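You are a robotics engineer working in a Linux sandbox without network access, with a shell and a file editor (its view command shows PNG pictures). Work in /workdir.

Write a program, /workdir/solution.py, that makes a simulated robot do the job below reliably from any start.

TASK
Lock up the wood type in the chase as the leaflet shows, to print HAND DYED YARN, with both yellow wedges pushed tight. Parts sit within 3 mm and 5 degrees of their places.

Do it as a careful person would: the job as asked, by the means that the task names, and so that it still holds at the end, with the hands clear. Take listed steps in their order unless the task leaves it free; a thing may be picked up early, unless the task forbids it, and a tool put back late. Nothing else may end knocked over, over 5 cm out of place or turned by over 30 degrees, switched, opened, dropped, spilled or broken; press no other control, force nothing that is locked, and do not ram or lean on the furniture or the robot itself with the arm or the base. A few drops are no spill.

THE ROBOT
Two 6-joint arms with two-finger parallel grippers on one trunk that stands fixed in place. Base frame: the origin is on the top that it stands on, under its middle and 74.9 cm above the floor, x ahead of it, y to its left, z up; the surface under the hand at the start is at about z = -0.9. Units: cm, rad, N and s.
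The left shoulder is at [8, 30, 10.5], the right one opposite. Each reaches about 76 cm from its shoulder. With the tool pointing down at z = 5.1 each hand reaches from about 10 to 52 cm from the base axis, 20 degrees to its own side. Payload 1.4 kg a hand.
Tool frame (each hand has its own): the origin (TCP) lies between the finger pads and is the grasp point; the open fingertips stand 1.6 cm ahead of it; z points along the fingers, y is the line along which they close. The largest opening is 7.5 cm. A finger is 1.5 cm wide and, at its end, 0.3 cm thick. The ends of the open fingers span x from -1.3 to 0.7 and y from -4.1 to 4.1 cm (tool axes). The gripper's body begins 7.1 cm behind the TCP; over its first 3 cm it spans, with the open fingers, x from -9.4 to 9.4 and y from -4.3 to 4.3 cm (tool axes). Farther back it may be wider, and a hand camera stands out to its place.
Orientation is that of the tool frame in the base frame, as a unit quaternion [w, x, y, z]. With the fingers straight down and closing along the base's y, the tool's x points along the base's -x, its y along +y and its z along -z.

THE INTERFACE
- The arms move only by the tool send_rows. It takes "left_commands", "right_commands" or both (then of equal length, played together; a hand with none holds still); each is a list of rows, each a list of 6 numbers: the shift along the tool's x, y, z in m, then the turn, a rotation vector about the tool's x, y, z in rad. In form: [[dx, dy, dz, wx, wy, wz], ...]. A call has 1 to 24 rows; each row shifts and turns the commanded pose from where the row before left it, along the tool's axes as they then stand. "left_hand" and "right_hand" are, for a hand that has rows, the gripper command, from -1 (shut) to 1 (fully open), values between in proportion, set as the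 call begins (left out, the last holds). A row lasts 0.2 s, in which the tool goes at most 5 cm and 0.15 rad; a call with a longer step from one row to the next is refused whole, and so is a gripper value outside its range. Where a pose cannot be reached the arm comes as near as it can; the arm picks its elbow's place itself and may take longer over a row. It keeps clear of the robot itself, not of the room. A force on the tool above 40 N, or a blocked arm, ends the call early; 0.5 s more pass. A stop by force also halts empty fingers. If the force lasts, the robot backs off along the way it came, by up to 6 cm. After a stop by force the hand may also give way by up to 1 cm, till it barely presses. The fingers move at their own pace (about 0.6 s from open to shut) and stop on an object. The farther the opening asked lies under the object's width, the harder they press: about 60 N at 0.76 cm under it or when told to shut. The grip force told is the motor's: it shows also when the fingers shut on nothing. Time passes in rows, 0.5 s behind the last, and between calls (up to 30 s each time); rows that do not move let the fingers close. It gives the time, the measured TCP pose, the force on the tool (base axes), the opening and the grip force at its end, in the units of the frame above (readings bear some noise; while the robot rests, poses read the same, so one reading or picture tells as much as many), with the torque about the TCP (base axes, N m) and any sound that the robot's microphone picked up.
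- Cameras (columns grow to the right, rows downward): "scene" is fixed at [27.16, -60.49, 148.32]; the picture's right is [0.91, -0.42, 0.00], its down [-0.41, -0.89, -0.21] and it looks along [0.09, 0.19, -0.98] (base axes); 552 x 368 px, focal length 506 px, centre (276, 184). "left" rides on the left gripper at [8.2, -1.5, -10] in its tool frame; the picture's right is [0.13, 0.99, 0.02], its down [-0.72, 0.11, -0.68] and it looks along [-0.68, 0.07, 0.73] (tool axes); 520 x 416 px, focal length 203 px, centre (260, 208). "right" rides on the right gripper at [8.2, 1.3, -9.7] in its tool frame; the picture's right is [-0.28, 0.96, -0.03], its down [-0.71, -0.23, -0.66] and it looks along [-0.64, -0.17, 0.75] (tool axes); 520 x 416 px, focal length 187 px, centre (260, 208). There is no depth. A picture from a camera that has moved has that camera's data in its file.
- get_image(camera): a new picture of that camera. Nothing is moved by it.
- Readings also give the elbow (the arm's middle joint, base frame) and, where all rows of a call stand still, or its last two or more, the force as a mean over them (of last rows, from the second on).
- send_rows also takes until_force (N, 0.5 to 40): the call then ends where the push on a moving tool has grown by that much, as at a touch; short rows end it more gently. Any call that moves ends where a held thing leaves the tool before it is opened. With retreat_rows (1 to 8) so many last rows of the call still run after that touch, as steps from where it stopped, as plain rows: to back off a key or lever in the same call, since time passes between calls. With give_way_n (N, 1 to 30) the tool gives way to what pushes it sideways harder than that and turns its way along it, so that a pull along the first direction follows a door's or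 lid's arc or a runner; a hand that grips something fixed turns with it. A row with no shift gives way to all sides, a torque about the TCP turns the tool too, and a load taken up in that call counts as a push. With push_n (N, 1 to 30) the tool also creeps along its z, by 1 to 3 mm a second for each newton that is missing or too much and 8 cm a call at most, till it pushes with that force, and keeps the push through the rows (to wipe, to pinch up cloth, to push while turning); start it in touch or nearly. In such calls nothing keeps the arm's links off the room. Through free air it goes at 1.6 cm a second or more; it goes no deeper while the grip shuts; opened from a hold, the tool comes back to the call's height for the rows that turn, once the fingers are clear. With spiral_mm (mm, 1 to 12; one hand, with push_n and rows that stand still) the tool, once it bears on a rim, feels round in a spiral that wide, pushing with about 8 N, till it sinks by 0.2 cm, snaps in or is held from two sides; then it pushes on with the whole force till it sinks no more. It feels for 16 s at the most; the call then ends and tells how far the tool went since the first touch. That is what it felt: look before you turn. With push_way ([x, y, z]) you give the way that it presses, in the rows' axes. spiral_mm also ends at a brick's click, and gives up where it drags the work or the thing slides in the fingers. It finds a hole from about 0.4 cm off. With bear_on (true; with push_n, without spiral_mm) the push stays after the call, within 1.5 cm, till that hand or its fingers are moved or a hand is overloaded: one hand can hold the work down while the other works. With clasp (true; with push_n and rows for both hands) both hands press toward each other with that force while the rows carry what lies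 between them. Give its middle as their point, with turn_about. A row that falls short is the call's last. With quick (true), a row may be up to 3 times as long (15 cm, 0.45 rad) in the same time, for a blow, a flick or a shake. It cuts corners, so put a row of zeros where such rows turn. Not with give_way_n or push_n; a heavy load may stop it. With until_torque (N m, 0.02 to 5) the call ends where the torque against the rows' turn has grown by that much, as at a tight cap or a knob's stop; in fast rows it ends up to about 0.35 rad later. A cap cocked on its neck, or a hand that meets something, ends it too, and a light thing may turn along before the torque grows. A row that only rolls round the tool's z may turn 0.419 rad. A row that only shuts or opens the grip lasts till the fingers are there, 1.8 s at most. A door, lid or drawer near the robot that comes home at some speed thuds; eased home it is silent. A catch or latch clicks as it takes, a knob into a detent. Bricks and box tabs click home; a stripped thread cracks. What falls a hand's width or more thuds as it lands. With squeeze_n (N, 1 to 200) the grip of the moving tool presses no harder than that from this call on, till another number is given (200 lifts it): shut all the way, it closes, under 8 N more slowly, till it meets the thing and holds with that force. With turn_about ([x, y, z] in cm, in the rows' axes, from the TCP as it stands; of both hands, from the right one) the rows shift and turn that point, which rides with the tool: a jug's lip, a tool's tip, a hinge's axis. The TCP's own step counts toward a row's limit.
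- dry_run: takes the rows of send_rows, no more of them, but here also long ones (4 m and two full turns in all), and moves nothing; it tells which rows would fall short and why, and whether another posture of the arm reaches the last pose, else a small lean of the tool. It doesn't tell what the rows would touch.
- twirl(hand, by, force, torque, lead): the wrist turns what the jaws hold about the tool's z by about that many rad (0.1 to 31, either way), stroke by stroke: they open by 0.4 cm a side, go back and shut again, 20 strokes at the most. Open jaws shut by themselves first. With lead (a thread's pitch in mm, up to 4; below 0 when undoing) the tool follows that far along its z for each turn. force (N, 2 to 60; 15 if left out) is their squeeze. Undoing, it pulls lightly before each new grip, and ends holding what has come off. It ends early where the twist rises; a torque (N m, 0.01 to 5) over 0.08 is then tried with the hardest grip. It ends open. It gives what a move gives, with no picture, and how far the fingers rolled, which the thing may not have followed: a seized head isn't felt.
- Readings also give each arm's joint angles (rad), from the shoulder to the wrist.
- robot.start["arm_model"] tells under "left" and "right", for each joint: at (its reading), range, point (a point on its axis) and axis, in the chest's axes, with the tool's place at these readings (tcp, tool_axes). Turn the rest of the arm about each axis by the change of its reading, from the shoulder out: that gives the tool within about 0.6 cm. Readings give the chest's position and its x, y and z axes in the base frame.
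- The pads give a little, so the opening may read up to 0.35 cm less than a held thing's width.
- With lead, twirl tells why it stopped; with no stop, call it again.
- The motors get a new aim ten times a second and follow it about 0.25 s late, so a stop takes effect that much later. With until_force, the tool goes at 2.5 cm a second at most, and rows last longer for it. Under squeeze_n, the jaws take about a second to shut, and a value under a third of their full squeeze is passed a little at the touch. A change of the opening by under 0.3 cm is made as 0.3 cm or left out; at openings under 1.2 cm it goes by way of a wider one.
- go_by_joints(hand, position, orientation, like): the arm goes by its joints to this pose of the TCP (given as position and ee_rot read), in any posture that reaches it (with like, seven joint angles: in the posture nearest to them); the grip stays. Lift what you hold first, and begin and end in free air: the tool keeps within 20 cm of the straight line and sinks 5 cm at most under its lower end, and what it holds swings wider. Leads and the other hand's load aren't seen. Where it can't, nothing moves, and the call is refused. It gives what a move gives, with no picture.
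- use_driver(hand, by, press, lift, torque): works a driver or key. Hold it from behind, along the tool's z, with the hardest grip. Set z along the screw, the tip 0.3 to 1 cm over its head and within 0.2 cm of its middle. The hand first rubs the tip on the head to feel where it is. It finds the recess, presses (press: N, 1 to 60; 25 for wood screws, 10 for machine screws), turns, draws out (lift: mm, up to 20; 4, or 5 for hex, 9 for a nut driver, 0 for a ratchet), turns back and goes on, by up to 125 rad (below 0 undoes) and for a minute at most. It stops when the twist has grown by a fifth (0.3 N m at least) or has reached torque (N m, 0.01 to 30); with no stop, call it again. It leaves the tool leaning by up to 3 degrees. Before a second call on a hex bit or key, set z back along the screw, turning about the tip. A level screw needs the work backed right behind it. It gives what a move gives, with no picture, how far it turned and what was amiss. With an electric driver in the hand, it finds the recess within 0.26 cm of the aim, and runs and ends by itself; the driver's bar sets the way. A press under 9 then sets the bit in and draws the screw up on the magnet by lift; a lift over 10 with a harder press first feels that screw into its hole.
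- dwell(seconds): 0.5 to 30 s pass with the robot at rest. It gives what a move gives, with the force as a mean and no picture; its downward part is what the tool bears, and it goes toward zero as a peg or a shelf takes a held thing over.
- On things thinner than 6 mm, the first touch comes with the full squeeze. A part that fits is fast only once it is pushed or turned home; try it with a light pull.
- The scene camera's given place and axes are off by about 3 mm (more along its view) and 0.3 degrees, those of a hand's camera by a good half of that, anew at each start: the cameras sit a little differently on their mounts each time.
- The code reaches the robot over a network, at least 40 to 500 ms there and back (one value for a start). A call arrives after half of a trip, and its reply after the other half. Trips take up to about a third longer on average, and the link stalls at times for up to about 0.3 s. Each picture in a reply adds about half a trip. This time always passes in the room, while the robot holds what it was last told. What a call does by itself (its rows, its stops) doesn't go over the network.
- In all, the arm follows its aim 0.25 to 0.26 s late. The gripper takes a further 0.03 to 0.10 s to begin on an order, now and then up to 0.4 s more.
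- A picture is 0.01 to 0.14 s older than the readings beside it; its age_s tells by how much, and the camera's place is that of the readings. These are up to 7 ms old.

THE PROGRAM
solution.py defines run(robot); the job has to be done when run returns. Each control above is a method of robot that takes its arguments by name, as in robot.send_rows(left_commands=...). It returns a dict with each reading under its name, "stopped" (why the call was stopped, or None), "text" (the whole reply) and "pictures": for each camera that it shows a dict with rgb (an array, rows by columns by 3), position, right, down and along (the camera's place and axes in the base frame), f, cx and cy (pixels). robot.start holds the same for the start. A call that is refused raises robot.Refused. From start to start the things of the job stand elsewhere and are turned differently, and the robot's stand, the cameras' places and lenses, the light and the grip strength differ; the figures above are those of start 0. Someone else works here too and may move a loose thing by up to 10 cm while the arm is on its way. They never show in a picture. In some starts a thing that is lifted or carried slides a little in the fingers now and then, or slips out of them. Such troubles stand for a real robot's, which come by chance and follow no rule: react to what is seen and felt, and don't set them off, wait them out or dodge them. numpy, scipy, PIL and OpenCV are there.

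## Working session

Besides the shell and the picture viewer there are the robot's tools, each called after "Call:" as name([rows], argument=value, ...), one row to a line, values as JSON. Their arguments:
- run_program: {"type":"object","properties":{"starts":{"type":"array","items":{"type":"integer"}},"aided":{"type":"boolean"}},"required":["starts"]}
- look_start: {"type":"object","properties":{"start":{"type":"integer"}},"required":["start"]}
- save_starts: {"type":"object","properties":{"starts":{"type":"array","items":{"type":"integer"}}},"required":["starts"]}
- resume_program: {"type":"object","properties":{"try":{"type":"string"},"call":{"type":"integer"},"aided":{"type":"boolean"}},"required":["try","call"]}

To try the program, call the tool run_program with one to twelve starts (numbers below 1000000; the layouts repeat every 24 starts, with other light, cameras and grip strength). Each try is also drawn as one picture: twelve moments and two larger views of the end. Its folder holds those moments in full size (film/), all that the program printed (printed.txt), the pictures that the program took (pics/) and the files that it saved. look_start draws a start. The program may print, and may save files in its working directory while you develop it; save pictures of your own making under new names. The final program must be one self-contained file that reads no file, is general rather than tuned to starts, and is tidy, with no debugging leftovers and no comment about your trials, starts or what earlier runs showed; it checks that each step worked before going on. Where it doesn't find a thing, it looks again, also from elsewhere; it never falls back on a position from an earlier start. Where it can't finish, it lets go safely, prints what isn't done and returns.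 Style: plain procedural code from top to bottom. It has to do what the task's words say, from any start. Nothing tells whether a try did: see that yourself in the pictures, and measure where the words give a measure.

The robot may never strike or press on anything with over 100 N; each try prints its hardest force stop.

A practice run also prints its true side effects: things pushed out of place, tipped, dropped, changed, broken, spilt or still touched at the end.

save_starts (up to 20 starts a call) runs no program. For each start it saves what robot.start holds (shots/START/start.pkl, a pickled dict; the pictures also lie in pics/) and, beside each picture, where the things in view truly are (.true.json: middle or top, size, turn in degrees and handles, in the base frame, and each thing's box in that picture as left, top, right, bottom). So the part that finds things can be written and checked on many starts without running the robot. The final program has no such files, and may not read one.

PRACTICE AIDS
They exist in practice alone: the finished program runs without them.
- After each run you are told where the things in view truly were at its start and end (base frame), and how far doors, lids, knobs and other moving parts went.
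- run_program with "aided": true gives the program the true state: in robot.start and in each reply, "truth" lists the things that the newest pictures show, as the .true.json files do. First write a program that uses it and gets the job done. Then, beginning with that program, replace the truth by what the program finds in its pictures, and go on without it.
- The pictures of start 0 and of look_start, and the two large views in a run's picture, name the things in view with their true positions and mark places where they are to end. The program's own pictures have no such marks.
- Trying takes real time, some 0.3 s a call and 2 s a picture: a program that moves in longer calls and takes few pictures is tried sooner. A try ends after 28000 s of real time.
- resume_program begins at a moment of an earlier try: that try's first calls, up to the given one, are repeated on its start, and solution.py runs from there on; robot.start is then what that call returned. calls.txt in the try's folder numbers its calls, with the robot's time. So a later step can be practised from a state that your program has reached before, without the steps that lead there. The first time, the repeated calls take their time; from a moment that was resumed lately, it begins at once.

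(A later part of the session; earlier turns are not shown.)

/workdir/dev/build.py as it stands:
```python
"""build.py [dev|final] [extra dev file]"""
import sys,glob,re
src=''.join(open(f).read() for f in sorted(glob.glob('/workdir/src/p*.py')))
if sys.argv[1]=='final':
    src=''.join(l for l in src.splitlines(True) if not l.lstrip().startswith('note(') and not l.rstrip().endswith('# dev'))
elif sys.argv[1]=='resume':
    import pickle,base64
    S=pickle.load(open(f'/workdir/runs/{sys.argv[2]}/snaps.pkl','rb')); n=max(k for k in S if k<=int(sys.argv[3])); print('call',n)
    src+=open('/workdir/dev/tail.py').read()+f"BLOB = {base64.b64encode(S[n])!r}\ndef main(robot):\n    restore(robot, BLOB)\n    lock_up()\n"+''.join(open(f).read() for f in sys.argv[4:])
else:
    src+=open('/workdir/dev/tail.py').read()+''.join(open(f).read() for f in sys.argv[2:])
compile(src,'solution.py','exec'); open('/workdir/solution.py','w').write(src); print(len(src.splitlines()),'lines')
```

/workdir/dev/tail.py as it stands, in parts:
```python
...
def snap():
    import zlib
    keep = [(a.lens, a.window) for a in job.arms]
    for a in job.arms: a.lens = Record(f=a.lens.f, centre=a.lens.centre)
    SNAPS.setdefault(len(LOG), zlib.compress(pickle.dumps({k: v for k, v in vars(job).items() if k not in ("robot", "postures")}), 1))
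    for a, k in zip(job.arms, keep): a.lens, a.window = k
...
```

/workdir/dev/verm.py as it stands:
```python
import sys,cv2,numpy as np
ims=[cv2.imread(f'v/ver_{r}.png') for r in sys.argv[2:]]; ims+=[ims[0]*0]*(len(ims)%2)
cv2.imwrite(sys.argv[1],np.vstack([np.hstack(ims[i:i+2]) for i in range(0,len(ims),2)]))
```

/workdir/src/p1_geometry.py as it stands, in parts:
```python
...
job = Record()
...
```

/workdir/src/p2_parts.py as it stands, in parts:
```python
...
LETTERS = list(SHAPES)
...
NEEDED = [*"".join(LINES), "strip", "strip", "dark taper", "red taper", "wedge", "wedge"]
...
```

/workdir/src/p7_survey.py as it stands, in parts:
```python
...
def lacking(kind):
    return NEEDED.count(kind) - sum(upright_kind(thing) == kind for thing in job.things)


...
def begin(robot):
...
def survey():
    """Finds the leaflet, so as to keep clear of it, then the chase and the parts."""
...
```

View /workdir/v/a.png

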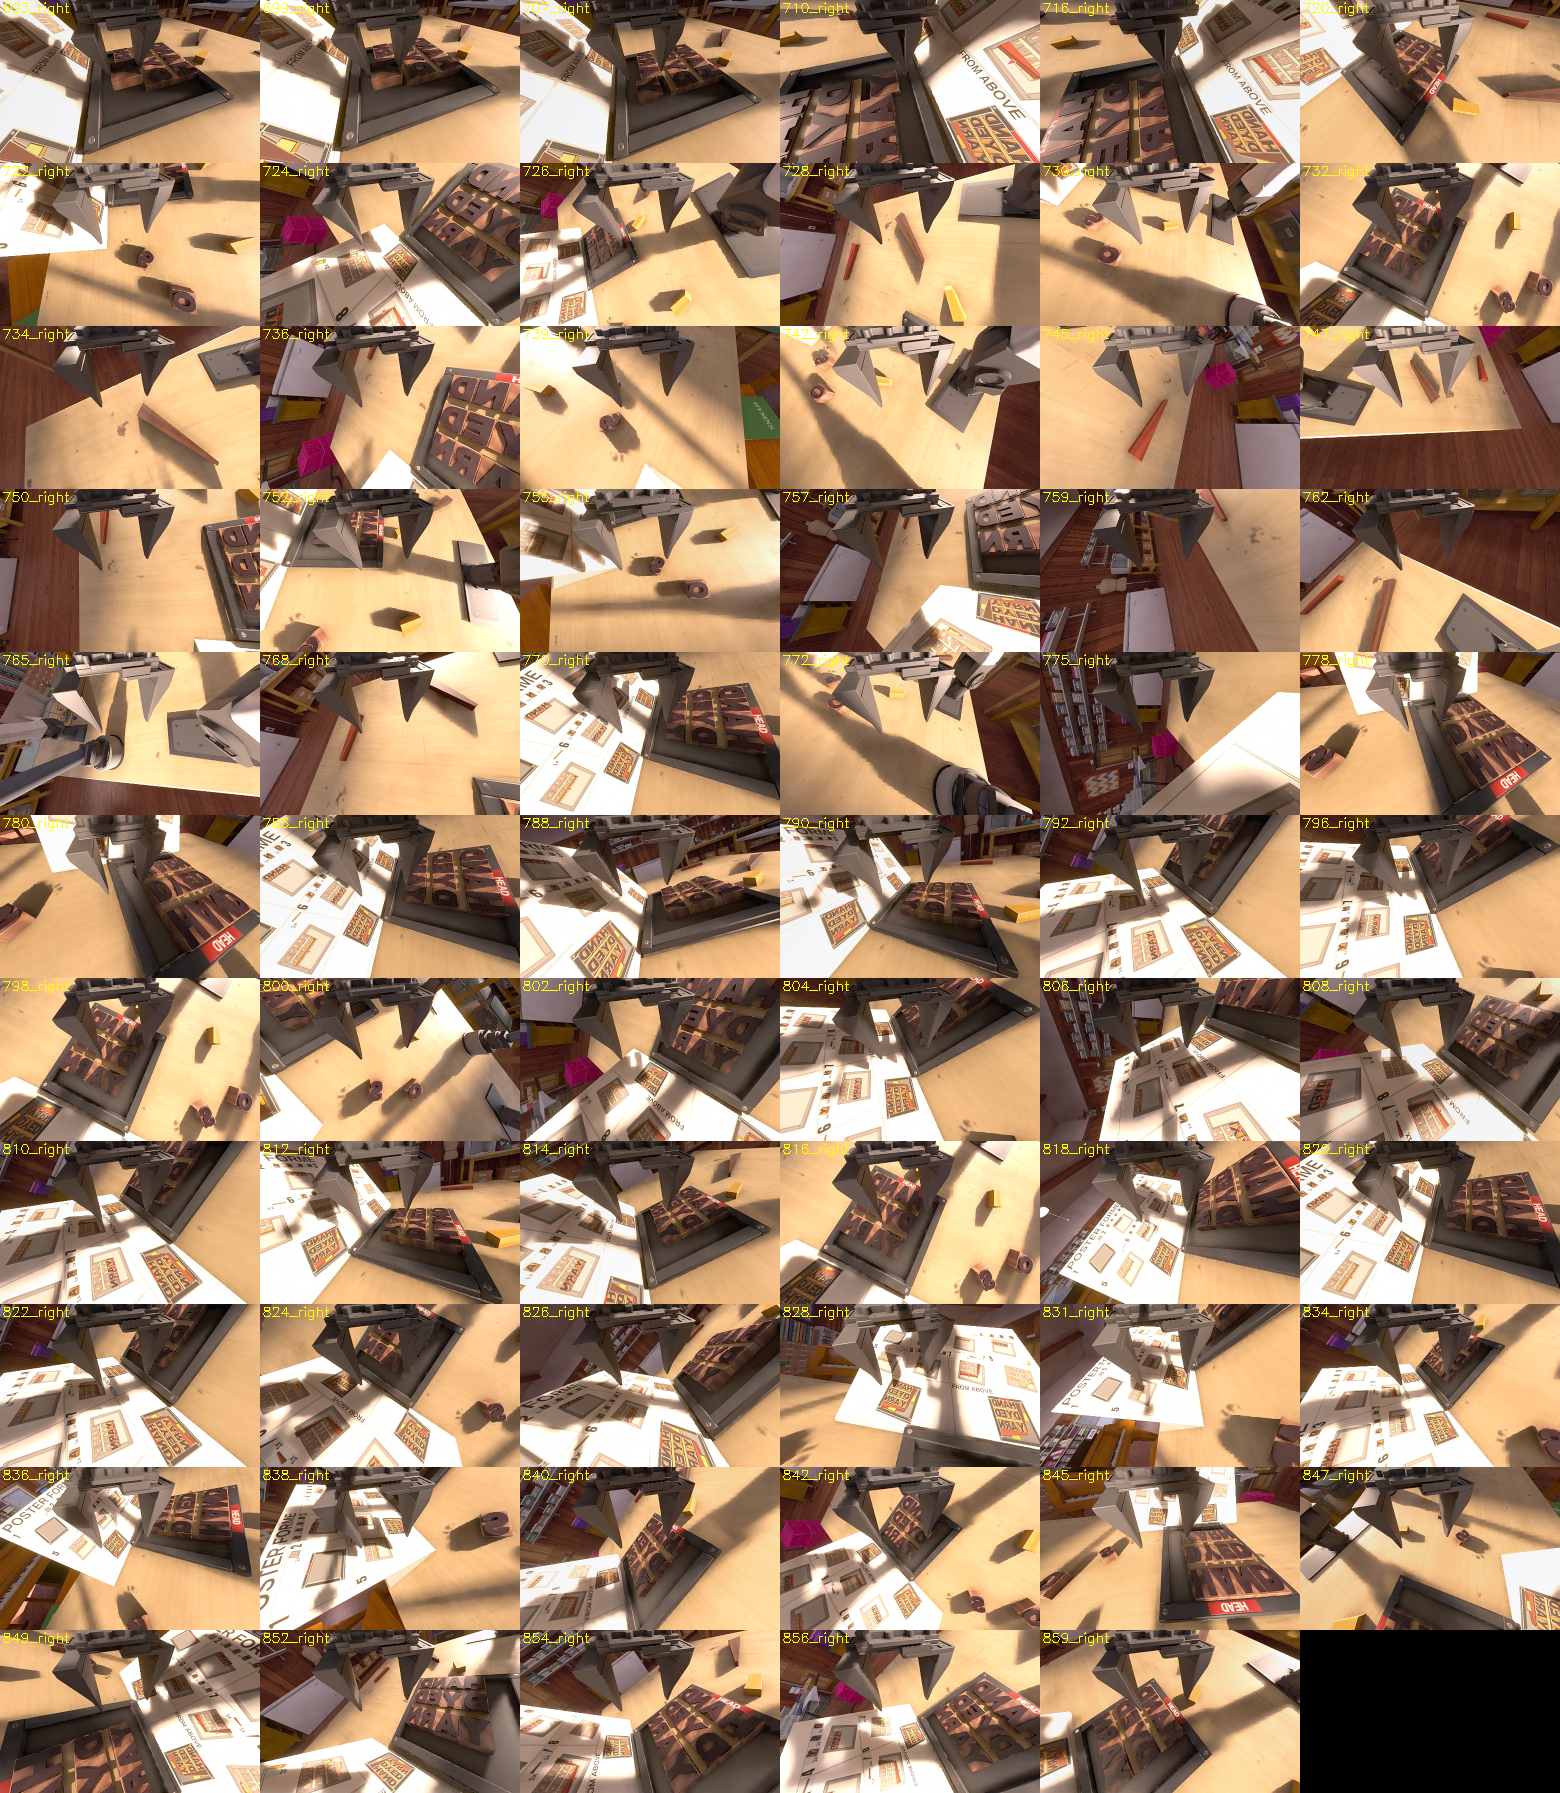

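```bash
cd /workdir; sed -n 99,140p src/p2*.py; cat dev/m_survey.py; cat > dev/m_survey.py <<'E'
def main(robot):
    begin(robot)
    survey()
    snap()
    print("lack", {k: lacking(k) for k in set(NEEDED) if lacking(k)}, *[f"{t.kind}:{t.score:.2f}" for t in job.things if t.kind not in LETTERS])
E
python dev/build.py dev dev/m_survey.py; sleep 200; cat v/ver045.txt
```

```text
# The spare letters, O and S, may be of other sizes than the rest.
SHAPES = {letter: letter_shape(letter) for letter in GLYPHS}
SHAPES.update({f"{letter} of size {size}": letter_shape(letter, size)
               for letter in "OS" for size in (0.92, 1.07, 1.14)})
LETTERS = list(SHAPES)
SHAPES["chase"] = chase_shape()
SHAPES["strip"] = block_shape(rectangle(13.41, STRIP_WIDTH), STICK_TOP, np.pi, -0.3)
STRIP_ON_SIDE = "strip fallen on face 1"
SHAPES[STRIP_ON_SIDE] = block_shape(rectangle(STICK_TOP, 13.41), STRIP_WIDTH, np.pi, -0.3)
SHAPES["dark taper"] = block_shape([[-7.475, -1.553], [7.475, -1.553], [7.475, -0.94], [-7.475, 1.553]],
                                   STICK_TOP, dark=0.2)
SHAPES["red taper"] = block_shape([[-6.68, -1.475], [6.68, 0.752], [6.68, 1.475], [-6.68, 1.475]], STICK_TOP)
SHAPES["wedge"] = block_shape([[-2.15, -1.04], [2.15, -0.68], [2.15, 0.68], [-2.15, 1.04]], 2.08, dark=-0.15)
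SHAPES["block on its face"] = block_shape(rectangle(3.3, LETTER_LENGTH), LETTER_TOP, np.pi)
SHAPES["block on its side"] = block_shape(rectangle(2.0, LETTER_LENGTH), 3.3, np.pi)
SHAPES["block on its end"] = block_shape(rectangle(3.3, 1.9), LETTER_LENGTH, np.pi)

# On the chase's dark floor only the top of the dark taper shows.
DARK_IN_CHASE = block_shape(SHAPES["dark taper"].outline, STICK_TOP)
DARK_IN_CHASE.edges = edge_points(DARK_IN_CHASE.outline, 0.7, STICK_TOP, STICK_TOP, 0, 0.1)

# Mixtures of the logarithmic colours in which a part stands out from the chase's floor.
GLOW = {"wedge": [0, 1, -0.6], "strip": [1, 0, -0.6], "red taper": [1, 0, -0.6]}

# Bounds on a part's logarithmic colour: red, red - green, green - blue, and red and red - blue against the table's.
TINTS = {"letter": [[-9, 0, 0, -9, -9], [9, 0.48, 0.6, 9, 9]],
         "strip": [[-0.55, 0.12, 0.15, -0.12, -9], [9, 0.42, 0.7, 9, 9]],
         "dark": [[-9, 0.17, 0.05, -9, -9], [9, 0.5, 0.45, -0.3, 9]],
         "red": [[-0.9, 0.42, -9, -9, 0], [9, 9, 0.7, 9, 9]],
         "wedge": [[-0.55, -9, 0.5, -0.03, 0.08], [9, 0.35, 9, 9, 9]],
         "block": [[-0.7, 0.15, 0.3, -0.3, -0.05], [9, 0.5, 9, 9, 9]]}
LINES = ["DNAH", "DEYD", "NRAY"]  # the words, mirrored as type is
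NEEDED = [*"".join(LINES), "strip", "strip", "dark taper", "red taper", "wedge", "wedge"]
FAMILIES = [LETTERS, ["strip", "dark taper", "red taper"],
            ["wedge", "block on its face", "block on its side", "block on its end"]]
def main(robot):
    begin(robot); survey()
2726 lines
045_start81 [('746_right', np.float64(5.3)), ('748_right', np.float64(2.1)), ('751_right', np.float64(5.4)), ('767_right', np.float64(6.0)), ('769_right', np.float64(6.4))]
045_start82 [('779_right', np.float64(9.2)), ('781_right', np.float64(9.6)), ('784_right', np.float64(8.3)), ('799_right', np.float64(9.3)), ('801_right', np.float64(9.3))]
045_start83 [('757_right', np.float64(5.9)), ('759_right', np.float64(5.6)), ('761_right', np.float64(7.7)), ('776_right', np.float64(8.5)), ('778_right', np.float64(5.9))]
045_start84 [('1652_left', np.float64(6.3)), ('1654_left', np.float64(2.3)), ('1657_left', np.float64(5.7)), ('1672_left', np.float64(6.5)), ('1675_left', np.float64(2.1))]
045_start87 [('778_right', np.float64(9.0)), ('780_right', np.float64(6.8)), ('782_right', np.float64(10.0)), ('798_right', np.float64(10.2)), ('800_right', np.float64(8.7))]
045_start88 [('762_left', np.float64(8.8)), ('764_left', np.float64(4.0)), ('766_left', np.float64(10.3)), ('780_left', np.float64(10.5)), ('782_left', np.float64(6.5))]
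045_start96 [('870_right', np.float64(9.4)), ('872_right', np.float64(2.4)), ('874_right', np.float64(6.2)), ('889_right', np.float64(6.9)), ('891_right', np.float64(6.0))]
045_start103 [('1020_right', np.float64(8.4)), ('1022_right', np.float64(8.6)), ('1024_right', np.float64(7.5)), ('1039_right', np.float64(8.5)), ('1041_right', np.float64(10.1))]
```

```bash
cd /workdir; cat src/p8z*.py
```

```text
# ---------------------------------------------------------------- parts that have fallen or do not sit flat

FACES = np.array([np.eye(4), spin(0, np.pi), *(spin(axis, side * np.pi / 2) for axis in (0, 1) for side in (1, -1))])
COMPASS = spin(2, np.arange(8) * np.pi / 4)[:, :3, 0].astype(np.float32)


def relief(middle, solids):
    """The heights of the table and the solids, a little shrunk, within 25 cm of a middle."""
    points = lattice(*[spread(25, 1 / GRAIN)] * 2, [job.x[LEVEL]])[:, [1, 0, 2]] + [*middle, 0]
    hits = [first_hits(solids, row + [0, 0, 6], row) for row in points.reshape(-1, 50 * GRAIN + 1, 3)]
    heights = cv2.erode(np.float32(job.x[LEVEL] + 6 - 6 * np.array(hits)), np.ones((3, 3)))
    return Record(corner=points[0, :2], heights=heights[..., None])


def skin(shape):
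    """Points close together on a block's edges and along the middles of its faces."""
    across, up = np.transpose([(0, 0), (0.5, 0), (1, 0), (1, 0.5), (1, 1), (0.5, 1), (0, 1), (0, 0.5)])
    ends = [np.c_[a + np.outer(across, b - a), up * shape.top] for a, b in shape.outline[[[0, 3], [1, 2]]]]
    return np.linspace(*ends, int(np.ptp(shape.outline[:, 0]) / 0.8) + 2, dtype=np.float32).reshape(-1, 3)


def footing(shape, frames, ground):
    """For a part in each frame: how far it floats above a relief, and how far it would be from balancing on it."""
    points = apply(np.float32(frames @ scaled(job.x[SIZE])), skin(shape))
    gaps = points[..., 2] - sample(ground.heights, (points[..., :2] - ground.corner) * GRAIN)[..., 0]
    least = gaps.min(1, keepdims=True)
    props = (points - points.mean(1, keepdims=True)) @ COMPASS.T - 5 * (gaps - least)[..., None]
    return least[:, 0], np.maximum(-props.max(1).min(1), 0)


def jostled(shape, frames, stray):
    """The frames shifted and turned at random about the part's middle, by about so many cm."""
    middle, half = shift(0, 0, shape.top / 2), np.ptp(shape.outline, axis=0) / 2
    scales = stray / np.array([1, 1, half.max(), 1, max(half[1], 1.2), max(half[0], 1.2)])
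    changes = job.chance.normal(0, scales, (len(frames), 6)) * (job.chance.random((len(frames), 6)) < 0.6)
    return frames @ middle @ nudged(changes) @ inverse(middle)


def tumbled(shape, middle, stray, ground):
    """Random frames in which a part may have come to rest near a middle."""
    count, chance = 3000, job.chance
    faces = chance.choice(FACES[:4 if shape.outline.max() > 4 else 6], count)
    extents = np.ptp(apply(faces, skin(shape)[::3]), axis=1)[:, :2]
    tilts = chance.uniform(-1, 1, (count, 2)) * np.minimum(2.6 / extents, 0.8) * (chance.random((count, 2)) < 0.55)
    frames = (shift(*chance.normal(middle, stray, (count, 2)).T) @ spin(2, chance.uniform(0, 2 * np.pi, count))
              @ spin(1, tilts[:, 0]) @ spin(0, tilts[:, 1]) @ faces @ shift(0, 0, -shape.top / 2))
    gaps, imbalance = footing(shape, frames, ground)
    return (shift(0, 0, -gaps) @ frames)[imbalance < 0.6]


def flips(shape):
    """The four ways round, in its own frame, in which a block takes up about the same room."""
    centre = shift(*shape.wires[:, 0].mean(0))
    return centre @ np.array([np.eye(4), *(spin(axis, np.pi) for axis in range(3))]) @ inverse(centre)


def dullness(kind, views, frames):
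    """For a bright part in each frame: by how much what shows there is too dull for it."""
    core = apply(frames @ scaled(job.x[SIZE]), SHAPES[kind].face[::len(SHAPES[kind].face) // 8] * [1, 1, 0.6])
    values = np.hstack([sample(view.image, pixels(view, inverse(view.frame), core)) for view in views])
    return (np.clip(-0.1 - values[..., :3] @ GLOW.get(kind, [0, 0, 0]), 0, 0.3) * values[..., 3]).mean(1)


def locate(kind, views, middle, stray):
    """The frame, however it is turned, in which a part best shows near a middle, and how clearly it does."""
    shape, solids = SHAPES[kind], all_solids()
    ground, depths = relief(middle, solids), [depth_map(view, solids) for view in views]

    def merits(frames, strict):
        wires = shape.all_wires if strict else shape.wires
        agree, count = sum(np.array(wire_scores(view, field, wires, frames @ scaled(job.x[SIZE])))
                           for view, field in zip(views, fields))
        gaps, imbalance = footing(shape, frames, ground)
        return ((agree - 0.12 * count) / (0.5 * len(views) * len(shape.wires)) - dullness(kind, views, frames)
                - (1 + strict) * (0.15 * np.maximum(abs(gaps) - 0.15, 0) + 0.05 * imbalance))

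    fields = [wire_field(view, 1.6, depth) for view, depth in zip(views, depths)]
    batches = (tumbled(shape, middle, stray, ground) for _ in range(int(40 * stray)))
    frames = np.vstack([batch[np.argsort(-merits(batch, False))[:3]] for batch in batches if len(batch)])
    for round_, step in enumerate(np.geomspace(0.3, 0.04, 14)):
        if round_ == 5:
            fields = [wire_field(view, 0.9, depth) for view, depth in zip(views, depths)]
            frames = (frames[:, None] @ flips(shape)).reshape(-1, 4, 4)
        tries = np.concatenate([frames, jostled(shape, np.tile(frames, (3000 // len(frames), 1, 1)), step)])
        scores = merits(tries, round_ >= 5).reshape(-1, len(frames))
        frames = tries.reshape(-1, len(frames), 4, 4)[scores.argmax(0), np.arange(len(frames))]
        frames = frames[np.argsort(-scores.max(0))[:int(0.6 * len(frames)) + 2]]
    return frames[0], scores.max()


def inked_way_round(shape, views, frame):
    """The frame of a letter's block, flipped so that its glyph is where the ink shows, or else out of sight."""
    if abs(frame[2, 2]) < 0.7:
        views = views + [look_closely(frame[:2, 3], side=side * frame[:3, 2] * [1, 1, 0]) for side in (1, -1)]
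    frames, scores = frame @ flips(shape), np.zeros(4)
    for view in filter(None, views):
        for i, points in enumerate(apply(frames @ scaled(job.x[SIZE]), shape.face)):
            values, eye = sample(view.image, pixels(view, inverse(view.frame), points)), view.frame[:3, 3]
            shown = (values[:, 3] > 0.99) & (first_hits(all_solids(), points, eye) == 1)
            if shown.mean() > 0.5:
                (light, both), (_, ink) = np.cov(values[shown, :3] @ BRIGHTNESS, shape.ink[shown])
                scores[i] += (max(unit(eye - points.mean(0)) @ frames[i, :3, 2], 0) ** 2
                              * (-both / np.sqrt(light * ink + 1e-4) - 0.42))
    note("ink", scores)
    return frames[scores.argmax()]


def place_thing(kind, frame):
    """Adds a part that lies in a frame. One that is not upright counts as a plain block with its top towards +x."""
    shape, axis = SHAPES[kind], abs(frame[2, :3]).argmax()
    if kind in ("strip", "wedge") and frame[2, 2] < 0:
        frame = frame @ flips(shape)[1]
    if frame[2, 2] < abs(frame[2, axis]):
        sizes = np.r_[np.ptp(shape.outline[:, 0]), (shape.outline[2:, 1] - shape.outline[:2, 1]).mean(), shape.top]
        up, top = np.eye(3)[axis] * np.sign(frame[2, axis]), np.eye(3)[2 if axis < 2 else sizes[:2].argmin()]
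        turn = shift(*shape.outline.mean(0) * job.x[SIZE], shape.top / 2 * job.x[SIZE])
        turn[:3, :3] = np.transpose([top, np.cross(up, top), up])
        width, depth, height = sizes @ abs(turn[:3, :3])
        kind, frame = f"{kind} fallen on face {axis}", frame @ turn @ shift(0, 0, -height / 2 * job.x[SIZE])
        SHAPES.setdefault(kind, block_shape(rectangle(width, depth), height, np.pi))
    thing = new_thing(kind, spot_of(frame), 0.15, 1)
    lay(thing, spot_of(frame))
    if abs(apply(inverse(thing_frame(thing)) @ frame, np.c_[thing.shape.outline, np.zeros(4)])[:, 2]).max() > 0.55:
        yaw, *tilts = Rotation.from_matrix(frame[:3, :3]).as_euler("ZXY")
        job.x[thing.slot], thing.seated = [*frame[:2, 3], yaw, frame[2, 3] - job.x[LEVEL], *tilts], False
    return thing


def find_fallen(kind, middle, stray):
    """Looks from several sides for a part that has fallen near a middle. True if it is found."""
    views = []
    for _ in range(4):
        views += filter(None, [look_closely(middle, views, 16)])
    keep_case(kind, views, middle, stray)  # dev
    frame, score = locate(kind, views, middle, stray) if views else (None, 0)
    note("score", kind, score)
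    if score > 0.35:
        place_thing(kind, inked_way_round(SHAPES[kind], views, frame) if kind in LETTERS else frame)
        note("located", job.things[-1].kind, job.x[job.things[-1].slot], job.things[-1].seated, score)
    return score > 0.35


def inspect(thing):
    """Sees whether a part that seems to overlap its neighbours lies on top of them."""
    spot = job.x[thing.slot[:3]]
    forget(thing)
    if not find_fallen(thing.kind, spot[:2], 1):
        lay(new_thing(thing.kind, spot, 0.15, 1), spot)


def is_perched(step):
    """Looks from several sides whether a stick that seems to be in its place has its end on the chase's wall."""
    shape, size, place, views = SHAPES[step.kind], job.x[SIZE], in_chase(step.spot), []
    for _ in range(3):
        views += filter(None, [look_closely((place @ shift(-6))[:2, 3], views)])
    if not views:
        return False
    half, solids = shape.outline.max() * size, all_solids(step.thing)
    wires = shape.wires[(shape.wires[:, 0, 0] < 0) & (shape.wires[:, 0, 2] > 0)]
    over, across, yaw = lattice(np.arange(-0.25, 3.5, 0.1), spread(0.28, 0.07), spread(0.01, 0.01)).T
    frames = (place @ shift(-over, across) @ spin(2, yaw) @ shift(half)
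              @ spin(1, (over > 0.1) * (WALL_TOP - FLOOR) * size / (2 * half - over)) @ shift(-half) @ scaled(size))
    agree, count = sum(np.array(wire_scores(view, wire_field(view, 0.9, depth_map(view, solids)), wires, frames))
                       for view in views)
    note("perch", step.kind, np.array([(agree / (count + 3))[k].max() for k in (over < 0.1, over > 0.1)]))
    return over[(agree / (count + 3)).argmax()] > 0.1


def lose(thing, stray):
    """Forgets a part, so that it is looked for again. It may have tumbled by about so many cm."""
    job.lost.append((upright_kind(thing), job.x[thing.slot[:2]], stray))
    forget(thing)


def find_lost():
    while job.lost:
        kind, middle, stray = job.lost.pop()
        if not (stray and find_fallen(kind, middle, stray) or search_for(kind, middle, 15, 5)):
            for offset in [0, *(9 * COMPASS[::2, :2])]:
                if find_fallen(kind, middle + offset, 4):
                    break


def quarter_turns(arm, thing, hold, frames, costs):
    """The cost and the frame for setting a fallen part down at one of the frames, if possible turned so that it
    tips upright. A long part would come to lie on a finger, so it is rolled over afterwards."""
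    half_width, half_height = thing.shape.outline[:, 0].max() * job.x[SIZE], thing.shape.top / 2 * job.x[SIZE]
    plans, costs = [(np.inf, None)], costs + 0.4 * remoteness(frames[:, :3, 3])
    turns = [] if upright_kind(thing) in FAMILIES[1] else [(1.57, 0), (1.4, 0.3), (1.25, 1), (1.12, 2.5), (1.0, 5)]
    for angle, cost in [*turns, (0, 30)]:
        turned = (shift(0, 0, half_width * np.sin(angle) + half_height * np.cos(angle))
                  @ spin(1, -angle) @ shift(0, 0, -half_height))
        if (turned @ hold)[2, 2] < -0.3 and len(frames):
            total = (cost + costs
                     + strain(arm, thing, shift(0, 0, 0.5) @ frames @ turned @ hold, grip_widths(thing, hold) + 0.5))
            plans.append((total.min(), frames[total.argmin()] @ turned))
    return min(plans, key=lambda plan: plan[0])


def plan_turn(thing):
    """Like plan_pick, for giving a fallen part a quarter turn."""
    yaw, tilt, along = lattice(np.arange(4) * np.pi / 2, spread(0.9, 0.15),
                               spread(1, 1) * 0.25 * thing.shape.outline.max()).T
    height = np.maximum(thing.shape.top / 2 * job.x[SIZE], 1.05 + 0.2 * abs(tilt))
    holds = shift(0, 0, height) @ spin(2, yaw) @ shift(along) @ DOWN @ spin(1, -tilt) @ shift(0, 0, -1.1)
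    holds = holds[grip_widths(thing, holds) < 5.5]
    (frames, detours), plans = free_frames(thing), [(np.inf, None, None, np.inf)]
    for arm in job.arms:
        tools = thing_frame(thing) @ holds
        costs = (strain(arm, thing, tools, grip_widths(thing, holds) + 1.5)
                 + 2 * tried_before(tools) + 3 * abs(holds[:, 0, 1]))
        for i in np.argsort(costs + 4 * holds[:, 0, 2])[:min(np.isfinite(costs).sum(), 12)]:
            plans.append((costs[i] + quarter_turns(arm, thing, holds[i], frames, detours)[0],
                          arm, holds[i], costs.min() - 3))
    return min(plans, key=lambda plan: plan[0])


def turn_up(thing):
    """Sets a held, fallen part down with a quarter turn."""
    cost, frame = quarter_turns(thing.holder, thing, hold_of(thing), *free_frames(thing))
    if np.isinf(cost):
        raise Trouble(f"there is nowhere to put the {upright_kind(thing)} down")
    note("turn", cost, frame[:3, 3], frame[2, 2])
    set_down(thing, lambda _: shift(0, 0, [0.7, 0.1]) @ frame, False)
    if frame[2, 2] < 0.9:
        lose(thing, 1.5)


def roll_over(thing):
    """Rolls a long, fallen part over one edge, with the shut fingers on its top. False if there is no room."""
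    half, top = thing.shape.outline[:, 0].max() * job.x[SIZE], thing.shape.top * job.x[SIZE]
    sides = [np.pi] if "taper fallen on face 1" in thing.kind else [0, np.pi]
    side, yaw, lean, tilt, along = lattice(sides, [-np.pi / 2, np.pi / 2],
                                           [0, 0.15, 0.3], spread(0.6, 0.15), spread(3, 1.5)).T
    edges, fingers = (spin(2, side) @ shift(half),
                      spin(1, lean) @ spin(0, tilt) @ spin(2, yaw) @ DOWN @ shift(0, 0, -1.6))
    strokes = edges @ shift([[-0.6], [2.6]], along, [[top], [top - 0.75]]) @ fingers
    room = room_around(apply(thing_frame(thing) @ edges, lattice([top], spread(7, 1), [1.2])), 0, [thing]).min(1)
    first, last = thing_frame(thing) @ strokes
    awkward = (np.interp(room, [0.3, 1.1], [3, 0], np.inf) + 3 * tilt ** 2
               + 0.2 * along ** 2 + job.chance.random(len(room)))
    costs = np.array([awkward + strain(arm, thing, first, 0) + strain(arm, thing, last, 0) for arm in job.arms])
    note("roll", costs.min())
    if costs.min() > 12:
        return False
    arm, stroke = job.arms[costs.min(1).argmin()], strokes[:, costs.min(0).argmin()]
    travel(arm, reachable(arm, shift(0, 0, 3) @ thing_frame(thing) @ stroke[0]), 0)
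    for height in (1.5, 0.5):
        look(arm)
        descend(arm, shift(0, 0, height) @ thing_frame(thing) @ stroke[0], 0.15, np.inf)
    for tool, force in zip(thing_frame(thing) @ stroke, (3, 9 if top < 2 * half else 5)):
        glide(arm, tool, 0.25, force=(0, 0, -force))
    rise(arm, HOVER)
    lose(thing, 1.5 if "taper" in thing.kind else 0)
    return True
```

```bash
cd /workdir; python dev/verm.py v/m1.png 045_start81 045_start82 045_start83 045_start84 045_start87 045_start88 045_start96 045_start103
```

```text
(no output)
```

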